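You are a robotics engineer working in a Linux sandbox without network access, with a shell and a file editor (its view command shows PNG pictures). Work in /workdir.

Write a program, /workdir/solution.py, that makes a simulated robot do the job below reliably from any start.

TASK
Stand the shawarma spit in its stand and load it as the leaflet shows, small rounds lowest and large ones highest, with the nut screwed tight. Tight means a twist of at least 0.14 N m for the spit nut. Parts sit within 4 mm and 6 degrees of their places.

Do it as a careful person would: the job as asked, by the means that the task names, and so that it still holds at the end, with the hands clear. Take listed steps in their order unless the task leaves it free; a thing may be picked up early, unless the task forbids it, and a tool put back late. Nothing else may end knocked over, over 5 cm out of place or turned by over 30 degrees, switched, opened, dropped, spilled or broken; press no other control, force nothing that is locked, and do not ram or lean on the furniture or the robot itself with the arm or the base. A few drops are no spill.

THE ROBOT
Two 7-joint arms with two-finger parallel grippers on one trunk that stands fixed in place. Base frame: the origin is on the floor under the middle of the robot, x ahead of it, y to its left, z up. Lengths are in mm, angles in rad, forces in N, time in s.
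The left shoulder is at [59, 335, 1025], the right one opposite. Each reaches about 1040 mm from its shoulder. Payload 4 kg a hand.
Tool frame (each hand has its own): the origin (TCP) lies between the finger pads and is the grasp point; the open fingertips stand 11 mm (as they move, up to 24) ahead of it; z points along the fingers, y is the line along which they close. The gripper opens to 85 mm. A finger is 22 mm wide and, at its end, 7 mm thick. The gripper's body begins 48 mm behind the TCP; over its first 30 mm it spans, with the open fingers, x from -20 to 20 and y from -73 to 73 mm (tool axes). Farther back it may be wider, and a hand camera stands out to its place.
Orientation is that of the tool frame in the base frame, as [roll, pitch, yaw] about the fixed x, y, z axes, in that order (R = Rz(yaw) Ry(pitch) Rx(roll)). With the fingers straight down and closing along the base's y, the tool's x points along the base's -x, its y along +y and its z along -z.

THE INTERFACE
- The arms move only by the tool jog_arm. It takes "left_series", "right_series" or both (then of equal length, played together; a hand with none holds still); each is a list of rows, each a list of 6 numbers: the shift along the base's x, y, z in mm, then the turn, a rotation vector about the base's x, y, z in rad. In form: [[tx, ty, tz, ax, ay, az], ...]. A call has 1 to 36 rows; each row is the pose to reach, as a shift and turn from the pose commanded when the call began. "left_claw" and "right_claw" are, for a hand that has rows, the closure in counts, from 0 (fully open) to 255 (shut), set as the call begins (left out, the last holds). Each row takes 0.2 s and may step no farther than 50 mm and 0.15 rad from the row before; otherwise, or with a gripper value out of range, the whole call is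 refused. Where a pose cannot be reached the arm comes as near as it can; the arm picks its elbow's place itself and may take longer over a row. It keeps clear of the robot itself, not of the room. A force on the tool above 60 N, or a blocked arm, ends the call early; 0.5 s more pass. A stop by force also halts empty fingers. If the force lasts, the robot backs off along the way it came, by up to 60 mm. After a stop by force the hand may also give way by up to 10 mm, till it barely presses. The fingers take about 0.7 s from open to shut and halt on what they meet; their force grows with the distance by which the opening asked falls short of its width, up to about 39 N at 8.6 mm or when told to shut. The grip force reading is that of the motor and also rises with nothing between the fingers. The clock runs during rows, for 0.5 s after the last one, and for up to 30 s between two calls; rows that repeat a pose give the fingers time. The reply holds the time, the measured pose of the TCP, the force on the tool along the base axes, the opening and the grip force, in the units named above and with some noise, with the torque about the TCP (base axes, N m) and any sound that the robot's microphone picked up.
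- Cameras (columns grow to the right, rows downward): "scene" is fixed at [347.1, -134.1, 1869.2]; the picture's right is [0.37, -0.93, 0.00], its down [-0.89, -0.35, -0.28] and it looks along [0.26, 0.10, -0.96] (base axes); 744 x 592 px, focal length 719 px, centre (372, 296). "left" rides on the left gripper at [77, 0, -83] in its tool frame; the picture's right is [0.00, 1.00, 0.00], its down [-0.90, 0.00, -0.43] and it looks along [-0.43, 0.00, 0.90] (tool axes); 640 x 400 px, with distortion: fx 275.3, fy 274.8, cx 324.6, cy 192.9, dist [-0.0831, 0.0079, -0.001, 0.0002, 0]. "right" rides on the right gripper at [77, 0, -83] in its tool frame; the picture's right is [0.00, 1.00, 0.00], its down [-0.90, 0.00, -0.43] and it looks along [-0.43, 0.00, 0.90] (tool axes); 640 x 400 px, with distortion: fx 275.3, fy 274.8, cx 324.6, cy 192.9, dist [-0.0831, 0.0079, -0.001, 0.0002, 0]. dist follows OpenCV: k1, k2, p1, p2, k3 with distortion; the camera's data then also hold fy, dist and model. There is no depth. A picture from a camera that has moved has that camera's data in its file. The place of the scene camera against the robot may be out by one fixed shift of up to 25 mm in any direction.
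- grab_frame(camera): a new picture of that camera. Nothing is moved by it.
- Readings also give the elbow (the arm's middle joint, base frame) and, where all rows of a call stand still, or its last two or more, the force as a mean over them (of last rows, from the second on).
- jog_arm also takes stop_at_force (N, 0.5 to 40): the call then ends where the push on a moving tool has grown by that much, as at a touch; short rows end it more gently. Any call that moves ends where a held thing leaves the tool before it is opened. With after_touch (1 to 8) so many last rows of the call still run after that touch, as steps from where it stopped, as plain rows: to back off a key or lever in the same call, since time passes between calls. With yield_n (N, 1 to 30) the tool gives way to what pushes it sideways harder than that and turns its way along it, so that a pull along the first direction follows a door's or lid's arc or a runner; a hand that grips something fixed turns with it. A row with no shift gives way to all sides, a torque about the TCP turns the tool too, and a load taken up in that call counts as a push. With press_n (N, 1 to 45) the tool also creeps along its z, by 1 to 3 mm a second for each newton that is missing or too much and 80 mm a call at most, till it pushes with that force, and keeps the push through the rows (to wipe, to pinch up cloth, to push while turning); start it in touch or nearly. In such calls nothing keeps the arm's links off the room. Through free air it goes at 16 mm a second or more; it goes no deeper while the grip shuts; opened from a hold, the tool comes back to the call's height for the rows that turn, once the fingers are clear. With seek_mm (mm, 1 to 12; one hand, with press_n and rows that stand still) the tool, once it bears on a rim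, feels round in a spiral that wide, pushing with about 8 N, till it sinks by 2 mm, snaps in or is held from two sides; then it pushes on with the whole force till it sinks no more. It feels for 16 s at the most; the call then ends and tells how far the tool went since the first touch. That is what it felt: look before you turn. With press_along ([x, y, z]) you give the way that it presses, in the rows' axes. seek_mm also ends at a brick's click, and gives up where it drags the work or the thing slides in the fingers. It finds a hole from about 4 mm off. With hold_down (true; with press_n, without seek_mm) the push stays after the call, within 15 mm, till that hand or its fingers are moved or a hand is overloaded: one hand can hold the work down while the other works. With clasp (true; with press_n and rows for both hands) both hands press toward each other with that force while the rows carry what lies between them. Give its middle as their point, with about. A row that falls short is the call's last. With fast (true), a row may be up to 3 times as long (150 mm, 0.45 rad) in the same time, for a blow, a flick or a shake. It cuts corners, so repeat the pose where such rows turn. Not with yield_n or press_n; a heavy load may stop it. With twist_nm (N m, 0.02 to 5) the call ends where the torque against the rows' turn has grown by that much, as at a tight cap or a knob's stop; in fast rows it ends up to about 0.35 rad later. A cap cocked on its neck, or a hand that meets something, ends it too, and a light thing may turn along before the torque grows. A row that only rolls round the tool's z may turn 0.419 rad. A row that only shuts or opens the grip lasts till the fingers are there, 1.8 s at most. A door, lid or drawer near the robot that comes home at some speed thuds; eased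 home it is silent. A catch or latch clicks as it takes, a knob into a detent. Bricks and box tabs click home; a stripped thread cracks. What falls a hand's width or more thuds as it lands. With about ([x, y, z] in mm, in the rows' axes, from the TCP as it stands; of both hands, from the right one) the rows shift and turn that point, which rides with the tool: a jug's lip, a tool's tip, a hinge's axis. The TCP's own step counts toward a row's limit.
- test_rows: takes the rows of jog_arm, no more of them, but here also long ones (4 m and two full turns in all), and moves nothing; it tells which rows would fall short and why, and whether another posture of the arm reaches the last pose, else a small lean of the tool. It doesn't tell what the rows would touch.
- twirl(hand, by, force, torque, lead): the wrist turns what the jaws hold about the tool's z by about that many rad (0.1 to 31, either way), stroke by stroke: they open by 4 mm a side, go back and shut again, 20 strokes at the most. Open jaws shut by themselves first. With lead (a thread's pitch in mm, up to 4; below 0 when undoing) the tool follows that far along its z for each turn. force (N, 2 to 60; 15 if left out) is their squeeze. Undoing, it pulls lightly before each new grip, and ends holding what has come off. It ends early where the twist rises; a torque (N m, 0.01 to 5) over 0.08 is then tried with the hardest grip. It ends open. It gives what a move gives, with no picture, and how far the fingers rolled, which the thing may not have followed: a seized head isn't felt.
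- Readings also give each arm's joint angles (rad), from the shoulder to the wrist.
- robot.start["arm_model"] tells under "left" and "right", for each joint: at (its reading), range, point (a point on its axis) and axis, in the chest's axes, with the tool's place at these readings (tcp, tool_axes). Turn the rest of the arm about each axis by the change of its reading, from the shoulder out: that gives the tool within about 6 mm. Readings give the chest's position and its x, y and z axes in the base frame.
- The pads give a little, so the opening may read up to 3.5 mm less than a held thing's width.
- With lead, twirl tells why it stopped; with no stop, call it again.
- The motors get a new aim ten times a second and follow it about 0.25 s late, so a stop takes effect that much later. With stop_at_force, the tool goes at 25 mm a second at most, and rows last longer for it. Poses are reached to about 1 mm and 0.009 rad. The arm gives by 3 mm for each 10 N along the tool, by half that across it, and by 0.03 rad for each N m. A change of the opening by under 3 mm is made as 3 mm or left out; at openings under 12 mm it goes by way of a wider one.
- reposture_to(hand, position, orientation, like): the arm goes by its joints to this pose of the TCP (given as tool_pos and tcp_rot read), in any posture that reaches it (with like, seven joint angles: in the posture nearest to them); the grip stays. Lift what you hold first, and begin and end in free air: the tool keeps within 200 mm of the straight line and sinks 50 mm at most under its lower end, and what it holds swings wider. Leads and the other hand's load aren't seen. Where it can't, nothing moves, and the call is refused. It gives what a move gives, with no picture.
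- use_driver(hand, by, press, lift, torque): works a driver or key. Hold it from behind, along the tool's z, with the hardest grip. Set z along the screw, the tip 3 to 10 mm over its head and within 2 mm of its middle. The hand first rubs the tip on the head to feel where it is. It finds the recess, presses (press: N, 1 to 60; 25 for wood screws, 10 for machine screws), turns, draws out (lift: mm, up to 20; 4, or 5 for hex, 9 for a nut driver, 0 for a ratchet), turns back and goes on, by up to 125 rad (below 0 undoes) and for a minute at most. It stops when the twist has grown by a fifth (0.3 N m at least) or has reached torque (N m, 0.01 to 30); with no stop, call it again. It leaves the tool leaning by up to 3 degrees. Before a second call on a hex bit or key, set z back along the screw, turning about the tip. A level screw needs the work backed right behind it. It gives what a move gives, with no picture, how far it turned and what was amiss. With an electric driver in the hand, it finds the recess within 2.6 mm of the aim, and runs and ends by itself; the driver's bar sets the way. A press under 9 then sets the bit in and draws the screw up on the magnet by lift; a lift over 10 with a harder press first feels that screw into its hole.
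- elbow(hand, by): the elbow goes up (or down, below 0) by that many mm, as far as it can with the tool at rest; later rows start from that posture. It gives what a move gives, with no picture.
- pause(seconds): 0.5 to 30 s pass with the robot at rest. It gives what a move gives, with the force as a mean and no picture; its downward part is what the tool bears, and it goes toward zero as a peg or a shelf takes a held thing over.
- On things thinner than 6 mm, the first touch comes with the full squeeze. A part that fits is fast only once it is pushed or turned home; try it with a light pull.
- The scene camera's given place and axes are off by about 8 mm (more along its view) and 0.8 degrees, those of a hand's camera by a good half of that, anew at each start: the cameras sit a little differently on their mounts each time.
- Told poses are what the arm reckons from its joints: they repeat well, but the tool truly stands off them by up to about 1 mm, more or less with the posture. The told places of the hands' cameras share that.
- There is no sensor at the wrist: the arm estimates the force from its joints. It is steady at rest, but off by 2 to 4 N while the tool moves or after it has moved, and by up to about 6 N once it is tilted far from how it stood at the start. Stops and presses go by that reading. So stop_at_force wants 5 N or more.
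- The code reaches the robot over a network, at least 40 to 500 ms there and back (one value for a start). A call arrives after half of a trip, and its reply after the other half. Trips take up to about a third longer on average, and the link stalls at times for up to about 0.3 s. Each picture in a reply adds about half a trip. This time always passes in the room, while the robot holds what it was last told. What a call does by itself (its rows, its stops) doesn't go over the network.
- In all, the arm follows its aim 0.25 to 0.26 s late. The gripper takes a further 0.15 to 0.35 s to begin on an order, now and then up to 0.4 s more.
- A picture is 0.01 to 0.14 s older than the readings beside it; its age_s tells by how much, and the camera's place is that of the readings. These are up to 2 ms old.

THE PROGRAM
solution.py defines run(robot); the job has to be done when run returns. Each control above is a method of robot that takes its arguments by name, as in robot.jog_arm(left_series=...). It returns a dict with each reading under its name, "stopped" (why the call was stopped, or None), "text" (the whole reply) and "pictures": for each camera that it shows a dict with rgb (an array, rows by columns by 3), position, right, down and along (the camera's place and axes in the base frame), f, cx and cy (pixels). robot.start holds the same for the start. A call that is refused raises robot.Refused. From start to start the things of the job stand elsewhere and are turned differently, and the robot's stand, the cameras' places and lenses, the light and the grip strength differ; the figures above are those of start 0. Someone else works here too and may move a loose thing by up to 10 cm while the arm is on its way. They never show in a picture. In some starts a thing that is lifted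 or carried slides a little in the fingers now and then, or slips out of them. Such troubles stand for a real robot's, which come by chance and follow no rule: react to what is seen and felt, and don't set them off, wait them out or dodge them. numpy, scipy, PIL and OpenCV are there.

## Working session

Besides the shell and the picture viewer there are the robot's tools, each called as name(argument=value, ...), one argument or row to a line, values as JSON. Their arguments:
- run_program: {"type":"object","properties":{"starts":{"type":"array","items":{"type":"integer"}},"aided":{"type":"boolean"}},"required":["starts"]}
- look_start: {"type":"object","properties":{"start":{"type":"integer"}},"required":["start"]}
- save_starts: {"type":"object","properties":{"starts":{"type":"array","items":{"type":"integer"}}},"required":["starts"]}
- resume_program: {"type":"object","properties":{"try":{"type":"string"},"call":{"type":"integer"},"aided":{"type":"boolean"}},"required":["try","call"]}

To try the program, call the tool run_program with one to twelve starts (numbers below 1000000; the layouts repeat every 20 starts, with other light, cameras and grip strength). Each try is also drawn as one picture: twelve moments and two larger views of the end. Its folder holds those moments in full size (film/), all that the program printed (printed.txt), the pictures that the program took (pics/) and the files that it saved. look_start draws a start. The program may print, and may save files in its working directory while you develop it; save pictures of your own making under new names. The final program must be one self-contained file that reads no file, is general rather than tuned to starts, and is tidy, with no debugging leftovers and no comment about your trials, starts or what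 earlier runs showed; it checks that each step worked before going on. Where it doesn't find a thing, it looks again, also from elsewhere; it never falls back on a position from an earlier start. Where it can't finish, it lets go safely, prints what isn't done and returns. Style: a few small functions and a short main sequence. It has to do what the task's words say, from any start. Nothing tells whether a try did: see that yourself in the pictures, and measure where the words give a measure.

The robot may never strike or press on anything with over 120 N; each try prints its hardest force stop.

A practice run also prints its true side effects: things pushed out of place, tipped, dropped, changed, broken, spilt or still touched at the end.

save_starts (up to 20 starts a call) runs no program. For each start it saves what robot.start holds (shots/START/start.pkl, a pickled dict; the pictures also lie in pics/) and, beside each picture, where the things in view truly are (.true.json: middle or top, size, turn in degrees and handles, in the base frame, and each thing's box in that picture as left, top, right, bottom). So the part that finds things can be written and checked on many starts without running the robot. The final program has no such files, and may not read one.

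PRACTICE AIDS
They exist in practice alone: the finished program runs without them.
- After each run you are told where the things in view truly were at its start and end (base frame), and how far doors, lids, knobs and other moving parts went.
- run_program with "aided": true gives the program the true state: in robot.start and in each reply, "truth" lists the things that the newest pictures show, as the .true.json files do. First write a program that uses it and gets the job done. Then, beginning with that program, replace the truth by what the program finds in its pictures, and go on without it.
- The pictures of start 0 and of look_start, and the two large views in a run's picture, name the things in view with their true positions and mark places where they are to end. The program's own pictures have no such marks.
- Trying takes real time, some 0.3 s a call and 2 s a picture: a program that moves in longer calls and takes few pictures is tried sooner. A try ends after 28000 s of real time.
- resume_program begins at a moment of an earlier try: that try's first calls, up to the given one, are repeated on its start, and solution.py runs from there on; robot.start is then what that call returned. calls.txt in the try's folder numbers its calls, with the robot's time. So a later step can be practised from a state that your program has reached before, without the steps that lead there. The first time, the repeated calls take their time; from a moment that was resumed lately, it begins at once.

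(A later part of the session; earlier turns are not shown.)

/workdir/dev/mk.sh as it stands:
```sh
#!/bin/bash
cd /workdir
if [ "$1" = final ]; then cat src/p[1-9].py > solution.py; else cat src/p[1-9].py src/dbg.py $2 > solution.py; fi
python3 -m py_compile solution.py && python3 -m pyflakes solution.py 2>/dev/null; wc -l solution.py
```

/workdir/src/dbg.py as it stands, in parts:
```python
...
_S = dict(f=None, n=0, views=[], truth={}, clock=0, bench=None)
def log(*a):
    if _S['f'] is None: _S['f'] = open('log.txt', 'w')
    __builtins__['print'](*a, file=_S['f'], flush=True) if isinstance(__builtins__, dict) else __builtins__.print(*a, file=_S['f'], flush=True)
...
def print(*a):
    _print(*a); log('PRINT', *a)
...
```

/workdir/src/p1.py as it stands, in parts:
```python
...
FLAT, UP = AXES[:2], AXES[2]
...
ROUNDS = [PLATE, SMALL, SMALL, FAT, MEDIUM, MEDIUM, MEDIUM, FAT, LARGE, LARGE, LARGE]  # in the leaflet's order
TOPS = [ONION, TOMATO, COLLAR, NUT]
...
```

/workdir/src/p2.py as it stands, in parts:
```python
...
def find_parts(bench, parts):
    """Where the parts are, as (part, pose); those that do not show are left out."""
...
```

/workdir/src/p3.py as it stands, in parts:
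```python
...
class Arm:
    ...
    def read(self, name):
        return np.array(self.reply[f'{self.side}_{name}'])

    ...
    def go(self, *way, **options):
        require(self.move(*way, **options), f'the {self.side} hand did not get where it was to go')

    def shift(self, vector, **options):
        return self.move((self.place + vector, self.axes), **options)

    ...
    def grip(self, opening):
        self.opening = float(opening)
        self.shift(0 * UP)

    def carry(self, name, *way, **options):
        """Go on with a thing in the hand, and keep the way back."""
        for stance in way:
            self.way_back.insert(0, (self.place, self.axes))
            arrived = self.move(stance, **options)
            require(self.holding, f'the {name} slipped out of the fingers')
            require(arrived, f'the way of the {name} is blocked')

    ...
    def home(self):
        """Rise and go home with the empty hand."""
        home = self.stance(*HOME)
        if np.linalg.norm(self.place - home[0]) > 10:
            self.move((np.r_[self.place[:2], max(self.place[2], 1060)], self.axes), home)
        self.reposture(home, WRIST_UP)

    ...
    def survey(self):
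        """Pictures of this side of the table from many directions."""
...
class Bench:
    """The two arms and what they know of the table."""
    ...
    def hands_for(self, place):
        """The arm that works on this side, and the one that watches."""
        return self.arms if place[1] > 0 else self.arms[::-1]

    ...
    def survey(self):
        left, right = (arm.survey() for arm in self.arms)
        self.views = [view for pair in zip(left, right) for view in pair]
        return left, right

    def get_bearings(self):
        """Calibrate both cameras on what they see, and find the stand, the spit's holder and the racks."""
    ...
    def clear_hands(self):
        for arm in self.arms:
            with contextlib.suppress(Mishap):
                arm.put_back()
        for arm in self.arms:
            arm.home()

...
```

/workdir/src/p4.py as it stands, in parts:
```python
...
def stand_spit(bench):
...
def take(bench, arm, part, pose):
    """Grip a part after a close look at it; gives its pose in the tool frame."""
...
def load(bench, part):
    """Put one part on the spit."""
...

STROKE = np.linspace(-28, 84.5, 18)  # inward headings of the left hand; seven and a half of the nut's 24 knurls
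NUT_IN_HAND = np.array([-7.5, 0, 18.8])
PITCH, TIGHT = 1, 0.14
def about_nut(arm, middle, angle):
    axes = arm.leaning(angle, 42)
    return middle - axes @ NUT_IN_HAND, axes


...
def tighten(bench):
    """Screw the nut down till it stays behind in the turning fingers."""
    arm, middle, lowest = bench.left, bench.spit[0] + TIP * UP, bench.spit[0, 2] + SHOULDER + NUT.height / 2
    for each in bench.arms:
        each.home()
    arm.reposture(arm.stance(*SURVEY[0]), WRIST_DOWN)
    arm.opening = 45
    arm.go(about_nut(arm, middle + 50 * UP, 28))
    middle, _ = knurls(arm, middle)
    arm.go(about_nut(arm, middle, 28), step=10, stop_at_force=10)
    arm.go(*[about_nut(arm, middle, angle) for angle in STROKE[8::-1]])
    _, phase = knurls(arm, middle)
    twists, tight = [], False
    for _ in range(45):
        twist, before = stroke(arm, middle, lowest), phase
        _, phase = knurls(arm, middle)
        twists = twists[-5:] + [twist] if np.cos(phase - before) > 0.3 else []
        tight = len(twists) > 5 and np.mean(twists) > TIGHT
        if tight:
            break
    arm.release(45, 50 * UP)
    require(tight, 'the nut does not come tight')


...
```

```bash
cd /workdir; grep -v "^ *[0-9]* *[0-9.]* \(jog\|pau\) " runs/025_start4/log.txt | cut -c1-260; grep " jog " runs/025_start4/log.txt | head -32 | cut -c1-110
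```

```text
TEST 12 False -0.5 [-0.1  0.  -1.5] [-0.1 -0.6 -0.9] [ 0.8  0.1 -1.3] [ 0.5  0.1 -1.3] [ 0.2 -0.2 -1.3]
clock: 806.5
left_tool_pos: [684.8, 4.0, 1021.1]
left_tcp_rot: [-3.135, -0.74, -0.695]
left_wrist_force: [-0.1, -0.6, -0.9]
left_moment: [-0.26, 0.0, 0.19]
left_gripper_width: 27.6
left_grasp_force: 19.4
left_joint angles: [0.176, 0.578, -0.36, 1.459, 0.019, 0.415, 0.271]
left_elbow: [284.9, 296.1, 1379.0]
right_tool_pos: [580.1, -270.0, 1079.6]
right_tcp_rot: [-3.135, -1.134, 0.26]
right_wrist_force: [-0.3, 2.0, 0.7]
right_moment: [-0.09, 0.13, -0.39]
right_gripper_width: 85.2
right_grasp_force: 0.0
right_joint angles: [-0.003, 0.091, 0.063, 2.314, 0.703, -0.48, -0.508]
right_elbow: [99.1, -336.0, 1443.8]
left joints allow a turn about the tool's z of: [3.665, -4.189]
chest position: [0.1, -0.0, 1024.8]
chest axes: [[1.0, 0.0, 0.0], [0.0, 1.0, 0.0], [0.0, 0.0, 1.0]]
stopped in row 7 (left hand): the force on the tool changed by as much as was asked; the commanded pose now lies on the row's line, as far along as the tool got
TEST 20 False -0.5 [-0.2 -0.1  1.5] [-2.2  0.9 13. ] [-2.   0.7 13.2] [-1.8  0.6 13.5] [-0.4 -1.1  1.2]
TEST 34 False -1.7 [ 0.8 -2.8  0. ] [ 0.6 -2.  11.1] [ 0.4 -2.  10.9] [ 0.3 -1.9 11.1] [ 1.7 -2.7  1. ]
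TEST None False -0.4 [-0.2 -0.7 -1. ] [-2.1  0.1 11.3] [-1.9 -0.1 11. ] [-2.1 -0.1 11.3] [-0.1 -0.7 -0.6]
TEST None False -2.4 [-0.8  0.3 -0.9] [-0.7  0.6  9.3] [-0.8  0.6  9.6] [-0.9  0.9  9.6] [-0.7 -0.4 -1.3]
TWIST 0.12 [ 0.03  0.37  0.38  0.36 -0.12 -0.09]
TWIST 0.03 [0.11 0.15 0.09 0.08 0.01 0.01]
TWIST 0.12 [0.01 0.38 0.33 0.3  0.03 0.05]
TWIST 0.03 [0.13 0.12 0.12 0.12 0.17 0.17]
TWIST 0.12 [-0.09  0.34  0.3   0.31 -0.02  0.  ]
TWIST 0.03 [0.   0.23 0.19 0.2  0.1  0.07]
TWIST 0.12 [ 0.2   0.32  0.28  0.28 -0.02 -0.01]
TWIST 0.03 [0.08 0.22 0.21 0.23 0.15 0.13]
TWIST 0.12 [-0.03  0.14  0.12  0.16  0.06  0.03]
TWIST 0.03 [0.03 0.26 0.28 0.28 0.02 0.01]
   1  801.2 jog _run0:966              l [ 683.9    4.3 1021.6] F [-0. -0. -2.] w 38.0 0.0 q [ 0.2  0.6 -0.4  
   2  802.1 jog _run0:966              l [ 683.4    3.5 1021.5] F [-1. -0. -2.] w 38.0 0.0 q [ 0.2  0.6 -0.4  
   3  803.0 jog _run0:966              l [ 684.     4.4 1021.7] F [ 0. -0. -2.] w 38.0 0.1 q [ 0.2  0.6 -0.4  
   4  804.2 jog _run0:966              l [ 684.1    4.4 1021.6] F [-0.  0. -2.] w 27.6 20.4 q [ 0.2  0.6 -0.4 
   5  806.5 jog _run0:967              l [ 684.8    4.  1021.1] F [-0. -1. -1.] w 27.6 19.4 q [ 0.2  0.6 -0.4 
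   8  812.1 jog _run0:971              l [ 684.2    4.5 1021.2] F [ 0. -0. -1.] w 37.6 0.0 q [ 0.2  0.6 -0.4  
   9  813.0 jog _run0:966              l [ 683.7    3.6 1021.3] F [ 0. -0. -2.] w 37.6 0.1 q [ 0.2  0.6 -0.4  
  10  813.9 jog _run0:966              l [ 683.8    3.6 1022. ] F [-0. -0. -2.] w 37.6 0.1 q [ 0.2  0.6 -0.4  
  11  814.7 jog _run0:966              l [ 684.2    4.5 1020.9] F [-0.  0.  1.] w 37.6 0.1 q [ 0.2  0.6 -0.4  
  12  816.0 jog _run0:966              l [ 684.3    4.5 1021.2] F [-0. -0.  2.] w 27.6 20.0 q [ 0.2  0.6 -0.4 
  13  818.0 jog _run0:967              l [ 684.6    4.1 1020.7] F [-2.  1. 13.] w 27.6 19.9 q [ 0.2  0.6 -0.4 
  16  824.1 jog _run0:971              l [ 684.7    4.  1020.6] F [-0. -1.  1.] w 37.6 0.0 q [ 0.2  0.6 -0.4  
  17  824.9 jog _run0:966              l [ 683.     4.6 1010.3] F [ 2. -2.  2.] w 37.6 0.1 q [ 0.2  0.6 -0.4  
  18  825.8 jog _run0:966              l [ 683.7    4.1 1020.9] F [ 1. -2.  0.] w 37.6 0.0 q [ 0.2  0.6 -0.4  
  19  826.7 jog _run0:966              l [ 683.7    3.8 1021.9] F [ 1. -3.  0.] w 37.6 0.0 q [ 0.2  0.6 -0.4  
  20  827.9 jog _run0:966              l [ 683.8    3.8 1022. ] F [ 1. -3.  0.] w 27.6 19.3 q [ 0.2  0.6 -0.4 
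  21  830.0 jog _run0:967              l [ 684.8    3.8 1020.3] F [ 1. -2. 11.] w 27.6 19.6 q [ 0.2  0.6 -0.4 
  24  836.0 jog _run0:971              l [ 684.8    3.9 1020.2] F [ 2. -3.  1.] w 37.6 0.2 q [ 0.2  0.6 -0.4  
  25  836.8 jog _run0:966              l [ 683.     3.8 1011.3] F [-0. -1.  1.] w 37.6 0.1 q [ 0.2  0.6 -0.4  
  26  837.6 jog _run0:966              l [ 683.1    3.8 1022. ] F [ 0. -0. -1.] w 37.6 0.1 q [ 0.2  0.6 -0.4  
  27  838.5 jog _run0:966              l [ 684.8    3.9 1021. ] F [-0. -1. -1.] w 37.6 0.1 q [ 0.2  0.6 -0.4  
  28  839.8 jog _run0:966              l [ 684.7    3.9 1021. ] F [-0. -1. -1.] w 27.6 19.3 q [ 0.2  0.6 -0.4 
  29  841.8 jog _run0:967              l [ 685.7    3.5 1020.6] F [-2.  0. 11.] w 27.6 19.5 q [ 0.2  0.6 -0.4 
  32  847.9 jog _run0:971              l [ 685.6    3.5 1020.5] F [-0. -1. -1.] w 37.6 0.0 q [ 0.2  0.6 -0.4  
  33  849.1 jog _run0:966              l [ 683.     5.2 1009.9] F [-0. -1.  1.] w 37.6 0.0 q [ 0.2  0.6 -0.4  
  34  850.1 jog _run0:966              l [ 683.     3.7 1021.1] F [-0. -0.  1.] w 37.6 0.1 q [ 0.2  0.6 -0.4  
  35  851.0 jog _run0:966              l [ 684.3    3.4 1022.4] F [-1. -0. -1.] w 37.6 0.0 q [ 0.2  0.6 -0.4  
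  36  852.4 jog _run0:966              l [ 684.2    3.4 1022.3] F [-1.  0. -1.] w 27.6 19.4 q [ 0.2  0.6 -0.4 
  37  858.1 jog _run0:967              l [ 685.4    3.5 1019.9] F [-1.  1.  9.] w 27.6 19.9 q [ 0.2  0.6 -0.4 
  40  864.1 jog _run0:971              l [ 685.4    3.5 1019.7] F [-1. -0. -1.] w 37.6 0.0 q [ 0.2  0.6 -0.4  
  41  865.0 jog _run0:974              l [ 682.7    3.7 1012. ] F [ 0. -2. -0.] w 37.6 0.1 q [ 0.2  0.6 -0.4  
  42  865.8 jog _run0:974              l [ 684.1    4.5 1021. ] F [-1. -1. -1.] w 37.6 0.0 q [ 0.2  0.6 -0.4  
```

```bash
cd /workdir && cat > dev/n8.py <<'E'

def _run0(robot):
    bench = Bench(robot); arm = bench.left; arm.opening = 38
    middle = np.array([689.5, -0.53, 1001.45])
    seq = lambda a, b: [about_nut(arm, middle, x) for x in np.linspace(a, b, int(abs(b - a) / 6.7) + 2)[1:]]
    at = 40; res = {}
    for k in range(8):
        for a, b in ((-28, 39.5), (-28, 54.5), (-28, 69.5), (-28, 84.5), (40, 70)):
            arm.go(*seq(at, a)); arm.grip(0)
            arm.go(*seq(a, b)); m1 = arm.read('moment'); f1 = arm.read('wrist_force')
            arm.grip(38); m4 = arm.read('moment'); f4 = arm.read('wrist_force'); at = b
            res.setdefault((a, b), []).append(np.r_[m1 - m4, f1 - f4])
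    for k, v in res.items():
        v = np.array(v); log('TWIST', k, v[:, 2], v.mean(0), v.std(0))
E
dev/mk.sh dev dev/n8.py
```

```text
971 solution.py
```

resume_program(
  try="023_start4",
  call=461,
  aided=true,
)

```text
start 4: the program ran to its end; ended at 1157 s after 160 calls; force stops 0; side effects: none; picture: runs/026_start4/film.png
truly, at the start (base frame, mm): shawarma spit middle [625.0, 170.0, 877.0], turned -90.0 degrees; foot plate middle [760.0, -194.0, 787.0], turned 90.0 degrees; small chicken round middle [760.0, 286.0, 789.0], turned 90.0 degrees; small chicken round middle [760.0, -286.0, 789.0], turned 90.0 degrees; fat round middle [760.0, 194.0, 794.0], turned 90.0 degrees; medium chicken round middle [760.0, 240.0, 799.0], turned -180.0 degrees; medium chicken round middle [760.0, -148.0, 799.0], turned -180.0 degrees; medium chicken round middle [760.0, -378.0, 799.0], turned -180.0 degrees; fat round middle [760.0, -332.0, 794.0], turned 90.0 degrees; large chicken round middle [760.0, 332.0, 809.0], turned 90.0 degrees; large chicken round middle [760.0, 148.0, 809.0], turned 90.0 degrees; large chicken round middle [760.0, -240.0, 809.0], turned 90.0 degrees; onion half middle [543.0, -149.0, 750.0], turned -74.0 degrees; cored tomato middle [647.0, -270.0, 757.0], turned -98.0 degrees; top collar middle [640.0, -368.0, 746.0], turned -53.0 degrees; spit nut middle [637.0, 279.0, 747.0], turned -97.0 degrees
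truly, at the end (base frame, mm): shawarma spit middle [690.0, 0.0, 877.0], turned -92.0 degrees; foot plate middle [760.0, -194.0, 787.0], turned 90.0 degrees; small chicken round middle [760.0, 286.0, 789.0], turned 90.0 degrees; small chicken round middle [760.0, -286.0, 789.0], turned 90.0 degrees; fat round middle [760.0, 194.0, 794.0], turned 90.0 degrees; medium chicken round middle [760.0, 240.0, 799.0], turned -180.0 degrees; medium chicken round middle [760.0, -148.0, 799.0], turned -180.0 degrees; medium chicken round middle [760.0, -378.0, 799.0], turned -180.0 degrees; fat round middle [760.0, -332.0, 794.0], turned 90.0 degrees; large chicken round middle [760.0, 332.0, 809.0], turned 90.0 degrees; large chicken round middle [760.0, 148.0, 809.0], turned 90.0 degrees; large chicken round middle [760.0, -240.0, 809.0], turned 90.0 degrees; onion half middle [543.0, -149.0, 750.0], turned -74.0 degrees; cored tomato middle [647.0, -270.0, 757.0], turned -98.0 degrees; top collar middle [640.0, -368.0, 746.0], turned -53.0 degrees; spit nut middle [690.0, 0.0, 1002.0], turned -123.0 degrees
```

```bash
cd /workdir; grep TWIST runs/026_start4/log.txt | cut -c1-260
```

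```text
TWIST (-28, 39.5) [0.21 0.14 0.18 0.16 0.46 0.1  0.26 0.31] [ 0.07 -0.09  0.23  1.38  0.15 -0.02] [0.11 0.12 0.11 0.84 1.42 0.53]
TWIST (-28, 54.5) [0.18 0.11 0.09 0.08 0.05 0.12 0.04 0.05] [ 0.04 -0.03  0.09  0.61  0.09  0.1 ] [0.03 0.05 0.04 0.26 0.36 0.1 ]
TWIST (-28, 69.5) [ 0.08  0.19 -0.03  0.16  0.24  0.19  0.17  0.11] [-0.02  0.01  0.14  0.24 -1.12 -0.29] [0.09 0.07 0.08 0.48 0.85 0.67]
TWIST (-28, 84.5) [0.   0.06 0.05 0.   0.01 0.06 0.08 0.01] [ 0.02  0.01  0.03 -0.15 -0.17  0.24] [0.05 0.03 0.03 0.19 0.22 0.72]
TWIST (40, 70) [0.28 0.39 0.07 0.21 0.34 0.07 0.28 0.19] [-0.05 -0.1   0.23 -0.71 -0.38 -0.28] [0.2  0.1  0.11 0.98 1.13 1.14]
```

```bash
cd /workdir && python3 - <<'E'
s=open('src/p4.py').read()
s=s.replace("STROKE = np.linspace(-28, 84.5, 18)  # inward headings of the left hand; seven and a half of the nut's 24 knurls","STROKE = np.linspace(-28, 39.5, 11)  # inward headings of the left hand; four and a half of the nut's 24 knurls")
s=s.replace("""    for _ in range(45):
        twist, before""","""    for _ in range(60):
        twist, before""")
s=s.replace("""        twists = twists[-5:] + [twist] if np.cos(phase - before) > 0.3 else []
        tight = len(twists) > 5 and np.mean(twists) > TIGHT""","""        twists = twists[-4:] + [twist] if np.cos(phase - before) > 0.3 else []
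        tight = len(twists) == 5 and np.median(twists) > TIGHT""")
open('src/p4.py','w').write(s)
E
for s in 1 8; do grep -B7 -A3 PRINT runs/021_start$s/log.txt | cut -c1-230; grep -A60 PRINT runs/021_start$s/log.txt | grep "see\|found" | head -9 | cut -c1-200; echo; done; grep -l "slipped\|left the tool" runs/*/log.txt | tr '\n' ' '
```

```text
 338  605.3 jog home:568               r [ 581.  -270.7 1080.4] F [0. 2. 4.] w 70.0 0.1 q [-0.7  0.1 -0.7  2.3  0.5 -0.4 -0.3] 
 339  608.0 rep reposture:561          r [ 580.2 -269.5 1079.3] F [-1.  2.  5.] w 70.0 0.1 q [ 0.   0.1  0.1  2.3  0.7 -0.5 -0.5] 
 340  610.5 jog take:726               r [ 529.  -129.4  829.6] F [0. 1. 4.] w 70.0 0.0 q [ 0.4  0.6  0.2  2.3  0.4 -0.6 -0.2] 
     see find_again:423     tomato [ 535.2 -124.8  758.1] [0. 0. 1.] score 0.63 [341] 0.1s true [535.0, -126.0, 757.0] tilt 0 err [0.2 1.2 1.1]
 342  613.9 jog take:732               r [ 528.9 -128.3  768.7] F [0. 2. 3.] w 70.0 0.0 q [ 0.5  0.8  0.2  2.3  0.3 -0.8 -0.2] 
 343  615.1 jog take:733               r [ 528.9 -128.3  768.6] F [0. 3. 4.] w 51.2 6.5 q [ 0.4  0.8  0.2  2.3  0.3 -0.8 -0.2] 
 344  616.6 jog bring:741              r [ 529.5 -128.6  818.9] F [0. 2. 4.] w 48.4 0.1 q [ 0.4  0.7  0.2  2.3  0.4 -0.6 -0.2] STOP stopped in row 5 (right hand): the held thing left the tool; the commanded pose is now the measure
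PRINT the tomato slipped out of the fingers
 345  617.8 jog put_back:554           r [ 529.6 -128.6  819. ] F [0. 2. 4.] w 60.3 0.1 q [ 0.4  0.7  0.2  2.3  0.4 -0.6 -0.2] 
 346  619.0 jog put_back:554           r [ 503.2 -143.7  853.2] F [1. 1. 3.] w 60.3 0.0 q [ 0.4  0.5  0.1  2.4  0.4 -0.5 -0.2] 
 347  621.7 jog home:568               l [ 579.5  268.9 1080.6] F [ 1.  2. -2.] w 85.3 0.1 q [-0.4  0.1 -0.4  2.3  0.6 -0.4 -0.4] 
     see on_stack:450       tomato [685.4   6.8 942.2] [0. 0. 1.] score 0.04 [352, 369] 0.5s true [534.0, -124.0, 757.0] tilt 0 err [151.4 130.8 185.2]
     see find_parts:414     tomato [ 534.3 -124.1  758.1] [0. 0. 1.] score 0.67 [352, 369] 0.9s true [534.0, -124.0, 757.0] tilt 0 err [ 0.3 -0.1  1.1]
     see find_parts:414     top collar [ 565.5 -213.7  747.1] [0. 0. 1.] score 0.54 [352, 369] 0.9s true [565.0, -214.0, 746.0] tilt 0 err [0.5 0.3 1.1]
     see find_parts:414     spit nut [548.6 191.  748.6] [0. 0. 1.] score 0.50 [352, 369] 0.8s true [548.0, 192.0, 747.0] tilt 0 err [ 0.6 -1.   1.6]
     found tomato [ 534.3 -124.1  758.1] [0. 0. 1.]
     found top collar [ 565.5 -213.7  747.1] [0. 0. 1.]
     found spit nut [548.6 191.  748.6] [0. 0. 1.]
     see find_again:423     tomato [ 533.8 -123.6  758.1] [0. 0. 1.] score 0.63 [386] 0.1s true [534.0, -124.0, 757.0] tilt 0 err [-0.2  0.4  1.1]
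     see find_held:437      tomato [ 653.8  -51.4 1041. ] [-0.03 -0.05  1.  ] score 0.43 [393, 394] 0.1s true [654.0, -50.0, 1038.0] tilt 1 err [-0.2 -1.4  3. ]

 316  560.3 jog home:568               l [ 580.7  269.6 1080.5] F [-3.  2. -4.] w 85.1 0.0 q [-0.4  0.1 -0.4  2.3  0.6 -0.4 -0.4] 
 317  562.2 jog watch:645              l [ 612.9   76.3 1133. ] F [-2.  4. -3.] w 85.1 0.0 q [-0.3  0.3 -0.6  2.   1.2 -0.5 -0.8] 
 318  564.4 jog take:726               r [ 623.5 -173.6  825.3] F [-1.  2.  0.] w 69.9 0.1 q [ 0.1  0.7 -0.   2.1  0.7 -0.4 -0.4] 
     see find_again:423     onion half [ 629.  -177.3  749. ] [0. 0. 1.] score 0.54 [319] 0.1s true [627.0, -189.0, 750.0] tilt 0 err [ 2.  11.7 -1. ]
 320  567.8 jog take:732               r [ 623.5 -180.4  763.2] F [0. 3. 2.] w 69.9 0.0 q [ 0.2  0.9  0.1  2.1  0.6 -0.6 -0.3] 
 321  569.0 jog take:733               r [ 623.5 -180.6  763.3] F [-0.  3.  1.] w 48.8 0.2 q [ 0.2  0.9  0.1  2.1  0.6 -0.6 -0.3] 
 322  570.5 jog bring:741              r [ 623.4 -180.3  813.3] F [0. 3. 0.] w 48.8 0.0 q [ 0.1  0.7  0.   2.1  0.7 -0.4 -0.3] 
PRINT the onion half slipped out of the fingers
 323  571.7 jog put_back:554           r [ 623.6 -180.4  813.3] F [0. 3. 1.] w 60.7 0.2 q [ 0.1  0.7  0.   2.1  0.7 -0.4 -0.3] 
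 324  572.9 jog put_back:554           r [ 597.  -196.1  847.4] F [-0.  3.  1.] w 60.7 0.1 q [ 0.1  0.6 -0.   2.2  0.7 -0.4 -0.3] 
 325  575.6 jog home:568               l [ 580.4  269.6 1080.1] F [-5.  2. -4.] w 85.1 0.1 q [-0.4  0.1 -0.4  2.3  0.6 -0.4 -0.4] 
     see on_stack:450       onion half [690.8  -0.4 954.1] [0. 0. 1.] score 0.00 [330, 347] 0.4s true [615.0, -249.0, 750.0] tilt 0 err [ 75.8 248.6 204.1]
     see find_parts:414     onion half [ 614.5 -249.7  749. ] [0. 0. 1.] score 0.71 [330, 347] 1.0s true [615.0, -249.0, 750.0] tilt 0 err [-0.5 -0.7 -1. ]
     see find_parts:414     tomato [ 530.8 -170.2  756. ] [0. 0. 1.] score 0.67 [330, 347] 1.0s true [532.0, -170.0, 757.0] tilt 0 err [-1.2 -0.2 -1. ]
     see find_parts:414     top collar [ 557.5 -323.3  745. ] [0. 0. 1.] score 0.64 [330, 347] 0.9s true [558.0, -323.0, 746.0] tilt 0 err [-0.5 -0.3 -1. ]
     see find_parts:414     spit nut [509.7 255.9 746.5] [0. 0. 1.] score 0.56 [330, 347] 0.9s true [511.0, 256.0, 747.0] tilt 0 err [-1.3 -0.1 -0.5]
     found onion half [ 614.5 -249.7  749. ] [0. 0. 1.]
     found tomato [ 530.8 -170.2  756. ] [0. 0. 1.]
     found top collar [ 557.5 -323.3  745. ] [0. 0. 1.]
     found spit nut [509.7 255.9 746.5] [0. 0. 1.]

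runs/007_start0/log.txt runs/008_start0/log.txt runs/008_start3/log.txt runs/013_start3/log.txt runs/013_start5/log.txt runs/013_start7/log.txt runs/013_start8/log.txt runs/015_start1/log.txt runs/015_start3/log.txt runs/021_start1/log.txt runs/021_start8/log.txt runs/022_start4/log.txt runs/022_start8/log.txt 
```

```bash
cd /workdir && for d in 007_start0 008_start0 008_start3 013_start3 013_start5 013_start7 013_start8 015_start1 015_start3; do echo "== $d"; grep -B3 -A1 -m2 "left the tool\|slipped" runs/$d/log.txt | grep -v "^--" | sed 's/ q \[[^]]*\]//' | cut -c1-170 | head -8; done; ls runs | wc -l; ls runs | tr '\n' ' '
```

```text
== 007_start0
fat l 192.7 [675.5 193.6 842.1] e [-0.5 -0.4 -0.4] F [1.6, -0.6, 0.6] M [-0.06, 0.43, 0.11] w 20.4 0.1 [ 0.27  0.85 -0.14  2.1  -0.48 -0.91  0.21] [ 365  251 1303]
shot pre fat left
grip l 196.4 [718.8 194.1 817.7] e [-0.5  0.1  0.2] F [1.6, -0.1, 0.4] M [0.14, 0.35, 0.04] w 13.3 10.2
STOPPED stopped in row 5 (left hand): the held thing left the tool; the commanded pose is now the 
over l 199.9 [695.3 192.1 971.1] e [0. 0. 0.] F [0.7, -1.7, -0.8] M [0.33, 0.17, 0.25] w 10.9 0.0 [ 0.24  0.54 -0.11  2.02 -0.58 -0.53  0.31] [ 270  282 1385]
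medium r 288.2 [ 671.2 -378.9  848.6] e [-0.5 -0.9 -1.4] F [-3.2, 1.9, 2.6] M [-0.23, 0.12, -0.61] w 21.2 0.0 [-0.02  0.81  0.17  2.2   0.22 -0.94 -0.17] [ 366 -341 1313]
shot pre medium right
grip r 292.0 [ 714.3 -378.3  824.1] e [-0.7 -0.3 -0.9] F [-4.9, 0.8, 2.1] M [-0.23, -0.17, -0.38] w 13.3 11.6
== 008_start0
1 37.3 medium 21.3
2 63.0 medium 12.8
3 89.1 medium 22.4 up1:slid [-0. -0. -3.] back:slid [3. 0. 2.]
STOPPED stopped in row 4 (right hand): the held thing left the tool; the commanded pose is now the
4 102.3 medium 13.2 up1:OUT  z40 -> ([765.0, -148.0, 799.0], 90)
== 008_start3
4 106.9 medium 15.7
5 131.3 medium 23.0 up1:slid [ 8.  0. 15.]
6 155.7 medium 16.4
STOPPED stopped in row 5 (right hand): the held thing left the tool; the commanded pose is now the
7 170.5 medium 23.4 up1:slid [-1.  0. -4.] roll:OUT  z152 -> ([846.0, -176.0, 757.0], 169)
8 195.2 medium 15.3
9 219.4 medium 21.1
STOPPED stopped in row 4 (right hand): the held thing left the tool; the commanded pose is now the
== 013_start3
STOPPED stopped in row 4 (right hand): the held thing left the tool; the commanded pose is now the
0 36.0 onion half high OUT stopped in row 4 ( [ 592.5 -109.7  949.8] ([591.0, -84.0, 750.0], 0, -64.0)
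11 222.7 top collar
12 241.0 onion half
13 257.3 cored tomato
STOPPED stopped in row 4 (right hand): the held thing left the tool; the commanded pose is now the
14 266.9 top collar up OUT stopped in row 4 ( [ 563.3 -341.1  822.4] ([565.0, -347.0, 746.0], 0, -115.0)
== 013_start5
   mid ([589.0, -1.0, 999.0], 0, -138.0)
STOPPED reach
take r 65.3 [550.7 -39.2 999.3] e [-0.1 -0.   0.3] F [-0.9, 1.7, 2.4] M [-0.28, 0.06, -0.19] w 27.7 0.7 [-0.23  0.78 -0.77  2.39  0.21 -1.1  -0.68] [ 342 -403 1329]
STOPPED stopped in row 1 (left hand): the held thing left the tool; the commanded pose is now the 
took r 66.5 [550.2 -38.7 998.7] e [0. 0. 0.] F [-1.1, 2.6, 1.1] M [-0.23, 0.11, -0.17] w 13.2 12.3
   depth -0.8522409704658003 ([447.0, 199.0, 755.0], 7, -140.0)
pinch l 108.7 [472.3 230.4 772.1] e [-0.7  0.1  2.7] F [0.8, -0.8, 6.7] M [-0.43, 0.21, -0.11] w 57.1 15.0
    ([451.0, 201.0, 755.0], 7, -141.0)
== 013_start7
mid l 61.1 [ 603.7   24.5 1022.2] e [-0.1 -0.4  0.1] F [-0.3, 1.0, -1.2] M [-0.34, 0.13, -0.25] w 35.9 6.0 [-0.36  0.65 -1.06  1.72  0.51  0.36 -0.06] [ 291  427 1362]
   mid ([589.0, 0.0, 998.0], 4, -139.0)
STOPPED reach
STOPPED stopped in row 12 (left hand): the held thing left the tool; the commanded pose is now the
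take r 70.7 [558.4 -31.3 998.1] e [0. 0. 0.] F [0.0, 0.7, 2.9] M [-0.12, 0.41, 0.2] w 28.1 0.1 [-0.24  0.82 -0.8   2.36  0.23 -1.09 -0.7 ] [ 352 -409 1315] heard: thud
STOPPED stopped in row 3 (left hand): the force on the tool changed by as much as was asked; the c
in l 117.3 [794.  228.4 830.7] e [0. 0. 0.] F [-2.3, 4.4, 9.9] M [-0.04, 0.31, -0.08] w 56.4 6.9
   depth -59.0604781195226 ([765.0, 191.0, 794.0], 95, 90.0)
== 013_start8
mid r 98.1 [ 612.1  -28.2 1020.1] e [-0.6  0.1 -0.4] F [1.0, 2.2, 0.0] M [-0.52, -0.22, -0.43] w 55.7 2.7 [-0.36  0.67 -1.07  1.69  0.55  0.39 -0.08] [ 298 -430 1356]
   mid ([590.0, 1.0, 1001.0], 180, 134.0)
STOPPED reach
STOPPED stopped in row 12 (right hand): the held thing left the tool; the commanded pose is now th
take l 106.1 [ 544.1   46.7 1000.6] e [0. 0. 0.] F [-2.1, 3.4, -2.6] M [-0.13, -0.02, -0.27] w 28.3 0.0 [-0.36  0.85 -0.97  2.41  0.12 -1.06 -0.47] [ 351  447 1305] heard
== 015_start1
 330  610.1 jog take:683               r [ 528.4 -129.8  769.6] F [0. 3. 2.] w 70.4 0.1 
 331  611.5 jog take:684               r [ 528.1 -130.   769.5] F [0. 3. 2.] w 51.9 4.0 
 332  613.1 jog carry:693              r [ 527.7 -130.2  819.6] F [0. 3. 2.] w 51.9 3.2 
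 333  615.1 jog carry:701              r [ 525.6 -128.1  884.8] F [0. 2. 2.] w 50.4 0.1 STOP stopped in row 4 (right hand): the held thing left the tool; the commanded po
PRINT the right hand did not get where it was to go
== 015_start3
 105  223.9 jog take:683               l [720.3 286.2 811.2] F [-3. -0.  3.] w 21.4 0.1 
 106  225.2 jog take:684               l [720.3 286.8 811.6] F [0. 2. 2.] w 13.3 16.9 
 107  226.8 jog carry:693              l [719.9 285.8 861.2] F [-3. -0.  1.] w 13.3 16.3 
 108  228.3 jog carry:701              l [720.  285.7 973.2] F [-1. -1.  3.] w 10.5 0.0 STOP stopped in row 4 (left hand): the held thing left the tool; the commanded pos
PRINT the left hand did not get where it was to go
68
002_start0 003_start0 003_start18 004_start0 005_start0 006_start0 006_start3 007_start0 007_start1 007_start2 007_start3 008_start0 008_start3 008_start4 008_start5 008_start6 008_start7 008_start8 008_start9 009_start2 010_start2 011_start2 012_start2 013_start0 013_start3 013_start4 013_start5 013_start6 013_start7 013_start8 013_start9 014_start0 014_start2 014_start4 014_start5 015_start0 015_start1 015_start2 015_start3 015_start6 015_start7 015_start8 015_start9 016_start2 016_start7 017_start2 018_start2 019_start0 019_start1 019_start2 019_start3 020_start2 020_start9 021_start0 021_start1 021_start10 021_start4 021_start5 021_start6 021_start7 021_start8 022_start4 022_start8 023_start4 023_start8 024_start4 025_start4 026_start4 
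```

```bash
cd /workdir && cat dev/e11.py; cat dev/kin.py; python3 - <<'E'
import json,glob
f=sorted(glob.glob('shots/0/*scene*.true.json')+glob.glob('shots/0/pics/*scene*.true.json'))[0]
d=json.load(open(f))
for t in (d if isinstance(d,list) else d.get('things',d)): print({k:v for k,v in t.items() if k!='box'})
E
```

```text
AX=np.array([690,0,0.])
IDS={(574,-99):0,(567,-82):3,(543,-149):4,(519,-51):5,(581,-131):6,(583,-81):7,(631,-171):8,(584,-99):9}
def mirror(a,p,az,tilt,roll=0): return np.array(p)*[1,a.sg,1],leaning(-a.sg*az,tilt,-a.sg*roll)
def like(a,q): return np.array(q)*[a.sg,1,a.sg,1,a.sg,1,a.sg]
def home(a): return mirror(a,(580,270,1080),15,65)
def T(r,nm,near=None):
    c=[t for t in r['truth'] if nm in t['name']]
    if near is not None: c.sort(key=lambda t:np.linalg.norm(np.array(t['centre'])-near))
    return c[0] if c else dict(centre=None,tilt=None,yaw=None,foot_top_z=None)
def S(t): return t['centre'],t['tilt'],t['yaw']
def tip(w): return 24+57.15*(np.sqrt(1-((w/2-5.87)/57.15)**2)-0.9947)
def spit(a,src,dst,look):
    Q=leaning(-25,55); src=np.r_[src,850.]; dst=np.r_[dst,850.]
    play({a:a.path([(src-Q[:,2]*70,Q)])},claws={a:claw(50)}); a.go(src-Q[:,2]*8,step=20); a.grip(255)
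    for tag,p,st in (('up',a.p+[0,0,38],10),('go',dst-Q[:,2]*8+[0,0,38],30)):
        r=a.go(p,step=st); t=T(r,'sha'); P,M=a.pose(); d=(np.array(t['centre'])-P)
        if r['stopped'] or abs(d[2]-22.4)>2 or t['tilt']>1 or r['left_gripper_width']<8:
            log(tag,'EVENT',r['stopped'],d,S(t),r['left_gripper_width']); r=a.go(hold=8); log('  later',S(T(r,'sha')),r['left_gripper_width']); look()
            if r['left_gripper_width']<8 or T(r,'sha')['tilt']>2: return False
    a.go(a.p-[0,0,60],step=5,stop_at_force=8); a.grip(claw(50)); a.go(a.p-Q[:,2]*60); log('spit',a.last['clock'],S(T(a.last,'sha')))
    return T(a.last,'sha')['tilt']<8
def pick_loose(a,c,d,h,w):
    Q=leaning(-a.sg*30,40); off=Q@[-4,0,15]; p=np.r_[c[:2],740+(14 if h>30 else 11)]-off
    play({a:a.path([(np.r_[a.p[:2],max(a.p[2],880)],None),(p+[0,0,110],Q),(p+[0,0,50],Q)])},claws={a:claw(d+16)})
    a.go(p,step=12); a.grip(claw(w)); return p
LOOSE=(('onion half',54,20,50),('cored tomato',53,34,50),('top collar',35,12,0))
def run(robot):
    n=IDS[tuple(int(v) for v in T(robot.start,'onion')['centre'][:2])] if T(robot.start,'onion')['centre'] else 9
    L,R=Arm(robot,'left'),Arm(robot,'right'); both=(L,R)
    play({a:a.path([([380,a.sg*330,1150],None)]) for a in both})
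    for a in both: a.repost(*home(a),like(a,[0,0.1,0,2.3,-0.6,-0.45,0.45]))
    def look(cam='scene'): return robot.grab_frame(camera=cam)
    look()
    if n==0:
        L.go([560,200,1080],leaning(-25,55)); here,there=(625,170),(690,0)
        for k in range(24):
            here=T(L.last,'sha')['centre'][:2] if k else here
            if not spit(L,here,((690,0),(625,170))[k%2],look): break
    if n==3:
        for k in range(30):
            nm,d,h,w=LOOSE[k%3]; t=T(look() if k<3 else R.last,nm)
            if not t['centre'] or abs(t['tilt'])>10 or t['centre'][0]>670 or t['centre'][2]<700: continue
            p=pick_loose(R,np.array(t['centre']),d,h,w); c0=np.array(t['centre'])-p; out=[]
            for tag,q,st in (('up',p+[0,0,60],15),('high',[620,-130,1060],40),('back',p+[0,0,60],40)):
                r=R.go(q,step=st); t=T(r,nm); P,M=R.pose()
                if r['stopped'] or r['right_gripper_width']<d-4:
                    R.go(hold=8); out.append(f'{tag} OUT {(r["stopped"] or "")[:18]} {P} {S(T(look(),nm))}'); break
                c=np.array(t['centre'])-P
                if np.linalg.norm(c-c0)>2.5: out.append(f'{tag} slid {c-c0} {t["tilt"]}')
                c0=c
            else: R.go(p+[0,0,1],step=10,stop_at_force=8); R.grip(claw(d+16))
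            log(k,R.last['clock'],nm,*out)
    if n==9:
        for z in (40,120,250):
            for nm,d,h,w in LOOSE+(('spit nut',27,15,0),):
                t=T(look(),nm)
                if not t['centre'] or t['tilt']>10 or t['centre'][0]>670 or t['centre'][2]<700: continue
                a=L if t['centre'][1]>0 else R
                p=pick_loose(a,np.array(t['centre']),d,h,w); a.go(p+[0,0,z]); a.grip(claw(d+8)); r=a.go(hold=8); log(z,nm,t['centre'],'->',S(T(r,nm)))
                a.go(np.r_[a.p[:2],900])
        look()
    if n in (4,6):
        a=L; L.go([560,200,1080],leaning(-25,55)); spit(L,(625,170),(690,0),look); L.go(*home(L))
        pick_loose(a,np.array(T(look(),'nut')['centre']),27,15,0); G=np.array([-4,0,15.])
        a.go(a.p+[0,0,60],step=15); a.go(a.p+[0,0,50],leaning(-55,40)); a.go([620,130,1060]); Q=leaning(27,40); R.go([500,-330,1100])
        a.go(AX+[0,0,1024]-Q@G,Q); look('left'); p=a.p
        for dx in (4,3,2,0):
            a.go(p+[dx,0,0]); c=T(a.last,'nut')['centre']; r=a.go(a.p-[0,0,22],step=2,stop_at_force=6); log('offset',dx,c,'->',T(r,'nut')['centre'],T(r,'nut')['foot_top_z'],S(T(r,'sha')))
            if T(r,'nut')['foot_top_z'][0]<1001: break
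        c=a.p+a.R@G; p0,R0=a.p,a.R
        def at(t,dz): return c+turn([0,0,-t])@(p0-c)-[0,0,dz],turn([0,0,-t])@R0
        ts=np.linspace(0,1.92,14); dz=0; prev=T(a.last,'nut')['yaw']; level=0.3; stuck=0
        for k in range(34):
            a.grip(255); m0=a.last['left_moment'][2]; f=a.last['left_grasp_force']
            r=play({a:[at(t,dz+t*0.16) for t in ts[1:]]},twist_nm=level); t=T(r,'nut'); done=np.linalg.norm(Rot.from_matrix(a.pose()[1]@R0.T).as_rotvec())
            a.grip(claw(38)); turned=(prev-t['yaw'])%360; prev=t['yaw']
            log(k,r['clock'],f,'level',level,'M',m0,r['left_moment'][2],a.last['left_moment'][2],'hand',round(np.degrees(done)),'nut',turned,t['foot_top_z'],T(r,'sha')['yaw'],(r['stopped'] or '')[:18],*extra(r))
            dz+=done*0.16
            if turned<8 or turned>300:
                stuck+=1; level=round(level+0.12,2)
                if stuck>=7: break
            play({a:[at(t,dz) for t in ts[::-1] if t<done-0.02 or t==0]})
    if n in (5,7,8):
        for y,r,t,w,nm,spot in {5:[(240,53,14,10,'medium',(560,370)),(332,63,14,9,'large',(450,200))],7:[(286,43,14,10,'small',(600,370)),(194,48,14,11,'fat',(480,300))],8:[(-194,41,6,0,'foot',(600,-450)),(-240,63,14,9,'large',(450,-330))]}[n]:
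            a=L if y>0 else R; b=R if y>0 else L
            c=np.array([760,y,746+r]); Q=leaning(0,60); s=r-1
            play({a:a.path([(c-Q[:,2]*(s+50)+[0,0,90],Q),(c-Q[:,2]*(s+50),Q)])},claws={a:claw(t+7)}); a.go(c-Q[:,2]*s,step=12); a.grip(claw(w)); a.go(a.p+[0,0,160],step=20)
            H=leaning(-a.sg*75,90,-a.sg*90); a.go(np.r_[spot,930]-H[:,2]*s,H); a.go(np.r_[a.p[:2],835]); a.grip(0); a.go(a.p-H[:,2]*50); a.go(a.p+[0,0,100]); a.go(*home(a)); a.report('laid',1)
            for trial,(deep,lean,sq) in enumerate(((4,8,4),(3,8,5),(4,0,4),(5,12,6))):
                tr=T(look(),nm,np.r_[spot,747]); c=np.array(tr['centre'],float); top=740+t; log(nm,'lies',S(tr))
                az=-a.sg*45; Q=turn(heading(az)*np.radians(lean)*-a.sg)@leaning(az,45); wc=r-5; wo=wc+11
                corner=np.array([-11,a.sg*(wo/2+3.5),tip(wo)]); p=np.r_[c[:2],top-deep]-Q@corner
                play({a:a.path([(p+[0,0,130],Q),(p+[0,0,30],Q)])},claws={a:claw(wo)})
                if trial==0: look(a.side)
                a.go(p,step=3,stop_at_force=6); a.report('in'); log('   depth',top-(a.pose()[0]+Q@corner)[2],S(T(a.last,nm,c)))
                if trial==0: look(a.side)
                a.go(a.p+[0,0,0.5]); a.grip(claw(wc-sq)); a.report('pinch'); log('   ',S(T(a.last,nm,c)))
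                a.go(a.p+[0,0,30],step=5); a.report('lift'); tr=T(a.last,nm,c); log('   lifted',deep,lean,S(tr))
                if tr['centre'][2]>765: break
                a.go(*home(a))
            else: continue
            rel=(np.array(tr['centre'])-a.p)@a.R; m=np.array([590,0,1000.])
            a.go(a.p+[0,0,200],step=25); a.go(m-a.R@rel); a.report('mid',1); tr=T(look(b.side),nm,m); log('   mid',S(tr))
            if tr['centre'] is None or tr['centre'][2]<900: a.go(*home(a)); continue
            H=leaning(-b.sg*45,90,-b.sg*90); c=np.array(tr['centre'],float)
            play({b:b.path([(c-H[:,2]*(s+90),H)])},claws={b:claw(t+14)}); look(b.side); b.go(c-H[:,2]*(s+2),step=10,stop_at_force=8); b.report('take',1); look(a.side)
            b.grip(claw(w)); b.report('took'); a.grip(claw(wo)); a.go(a.p+[0,0,60],step=10); log('   given',S(T(a.last,nm,m)),b.pose()[0]); look(a.side)
            a.go(*home(a)); b.go([520,b.sg*500,900]); b.grip(0); b.go(b.p-H[:,2]*50); b.go(*home(b))
import numpy as np, pickle
from scipy.spatial.transform import Rotation as Rot
from scipy.optimize import least_squares
def fk(m,q,chest=np.array([0,0,1024.8])):
    R=np.eye(3); t=np.zeros(3); pts=[]
    for a,p,d in zip(m['axis'],m['point'],np.array(q)-m['at']):
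        a=np.array(a);p=np.array(p)
        pts.append(R@p+t+chest)
        Ri=Rot.from_rotvec(a*d).as_matrix()
        t=R@(p-Ri@p)+t; R=R@Ri
    return R@np.array(m['tcp'])+t+chest, R@np.array(m['tool_axes']).T, np.array(pts)
def ik(m,p,R,q0,elb=None,w=0.02):
    lo,hi=np.array(m['range']).T
    def f(q):
        P,Q,pts=fk(m,q)
        r=[P-p,300*Rot.from_matrix(Q@R.T).as_rotvec(),0.5*(q-q0)]
        if elb is not None: r.append(w*(pts[3]-elb))
        return np.concatenate(r)
    s=least_squares(f,np.clip(q0,lo+1e-3,hi-1e-3),bounds=(lo,hi))
    return s.x,np.linalg.norm(s.fun[:6])
{'name': 'shawarma spit', 'centre': [625.0, 170.0, 877.0], 'size': [26.0, 26.0, 262.0], 'yaw': -90.0, 'tilt': 0, 'foot_top_z': [746.0, 1008.0]}
{'name': 'foot plate', 'centre': [760.0, -194.0, 787.0], 'size': [82.0, 82.0, 6.0], 'yaw': 90.0, 'tilt': 90, 'foot_top_z': [746.0, 828.0]}
{'name': 'small chicken round', 'centre': [760.0, 286.0, 789.0], 'size': [86.0, 86.0, 14.0], 'yaw': 90.0, 'tilt': 90, 'foot_top_z': [746.0, 832.0]}
{'name': 'small chicken round', 'centre': [760.0, -286.0, 789.0], 'size': [86.0, 86.0, 14.0], 'yaw': 90.0, 'tilt': 90, 'foot_top_z': [746.0, 832.0]}
{'name': 'fat round', 'centre': [760.0, 194.0, 794.0], 'size': [96.0, 96.0, 14.0], 'yaw': 90.0, 'tilt': 90, 'foot_top_z': [746.0, 842.0]}
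{'name': 'medium chicken round', 'centre': [760.0, 240.0, 799.0], 'size': [106.0, 106.0, 14.0], 'yaw': 180.0, 'tilt': 90, 'foot_top_z': [746.0, 852.0]}
{'name': 'medium chicken round', 'centre': [760.0, -148.0, 799.0], 'size': [106.0, 106.0, 14.0], 'yaw': 180.0, 'tilt': 90, 'foot_top_z': [746.0, 852.0]}
{'name': 'medium chicken round', 'centre': [760.0, -378.0, 799.0], 'size': [106.0, 106.0, 14.0], 'yaw': 180.0, 'tilt': 90, 'foot_top_z': [746.0, 852.0]}
{'name': 'fat round', 'centre': [760.0, -332.0, 794.0], 'size': [96.0, 96.0, 14.0], 'yaw': 90.0, 'tilt': 90, 'foot_top_z': [746.0, 842.0]}
{'name': 'large chicken round', 'centre': [760.0, 332.0, 809.0], 'size': [126.0, 126.0, 14.0], 'yaw': 90.0, 'tilt': 90, 'foot_top_z': [746.0, 872.0]}
{'name': 'large chicken round', 'centre': [760.0, 148.0, 809.0], 'size': [126.0, 126.0, 14.0], 'yaw': 90.0, 'tilt': 90, 'foot_top_z': [746.0, 872.0]}
{'name': 'large chicken round', 'centre': [760.0, -240.0, 809.0], 'size': [126.0, 126.0, 14.0], 'yaw': 90.0, 'tilt': 90, 'foot_top_z': [746.0, 872.0]}
{'name': 'onion half', 'centre': [574.0, -99.0, 750.0], 'size': [54.0, 54.0, 20.0], 'yaw': -108.0, 'tilt': 0, 'foot_top_z': [740.0, 760.0]}
{'name': 'cored tomato', 'centre': [618.0, -237.0, 757.0], 'size': [53.0, 53.0, 34.0], 'yaw': -105.0, 'tilt': 0, 'foot_top_z': [740.0, 774.0]}
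{'name': 'top collar', 'centre': [501.0, -261.0, 746.0], 'size': [35.0, 35.0, 12.0], 'yaw': -92.0, 'tilt': 0, 'foot_top_z': [740.0, 752.0]}
{'name': 'spit nut', 'centre': [649.0, 280.0, 747.0], 'size': [27.0, 27.0, 15.0], 'yaw': -127.0, 'tilt': 0, 'foot_top_z': [740.0, 755.0]}
```

```bash
cd /workdir && cat > dev/n9.py <<'E'

def _drop(bench, part, pose, h):
    arm, watcher = bench.hands_for(pose[0])
    arm.home()
    held = take(bench, arm, part, pose)
    arm.carry(part.name, (arm.place + 50 * UP, arm.axes), step=12)
    arm.carry(part.name, (arm.place + (h - 50) * UP, arm.axes), step=35)
    arm.way_back = []
    arm.grip(part.height + 2); arm.shift(0 * UP); arm.shift(30 * UP); arm.home()
def _run0(robot):
    bench = Bench(robot)
    bench.get_bearings()
    bench.found = find_parts(bench, ROUNDS + TOPS)
    rng = np.random.default_rng(int(abs(robot.start['pictures']['left']['fy'] * 1000)))
    stand_spit(bench)
    for side in (1, -1):
        mine = sorted([e for e in bench.found if e[0] in ROUNDS and e[1][0, 1] * side > 0], key=lambda e: e[1][0, 1])
        k = rng.integers(0, 2); picks = [mine[k], mine[rng.integers(3, len(mine))]]
        for part, pose in picks:
            h = rng.uniform(70, 170)
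            try: _drop(bench, part, pose, h)
            except Mishap as m: print(m); bench.clear_hands(); continue
            robot.grab_frame(camera='scene'); _S['views'].append(dict(n=_S['n'], side='scene', truth=_S['truth']))
            T = [t for t in _S['truth'] if part.name.split()[0] in t['name']]
            log('DROP', part.name, pose[0].round(), round(h), [(t['centre'], t['tilt'], t['yaw']) for t in T if abs(t['centre'][0] - 760) > 6 or abs(t['tilt'] - 90) > 8 or abs(t['centre'][1] - pose[0, 1]) < 6])
    bench.survey()
    log('ALL', [(t['name'], t['centre'], t['tilt']) for t in _S['truth']])
E
dev/mk.sh dev dev/n9.py
```

```text
984 solution.py
```

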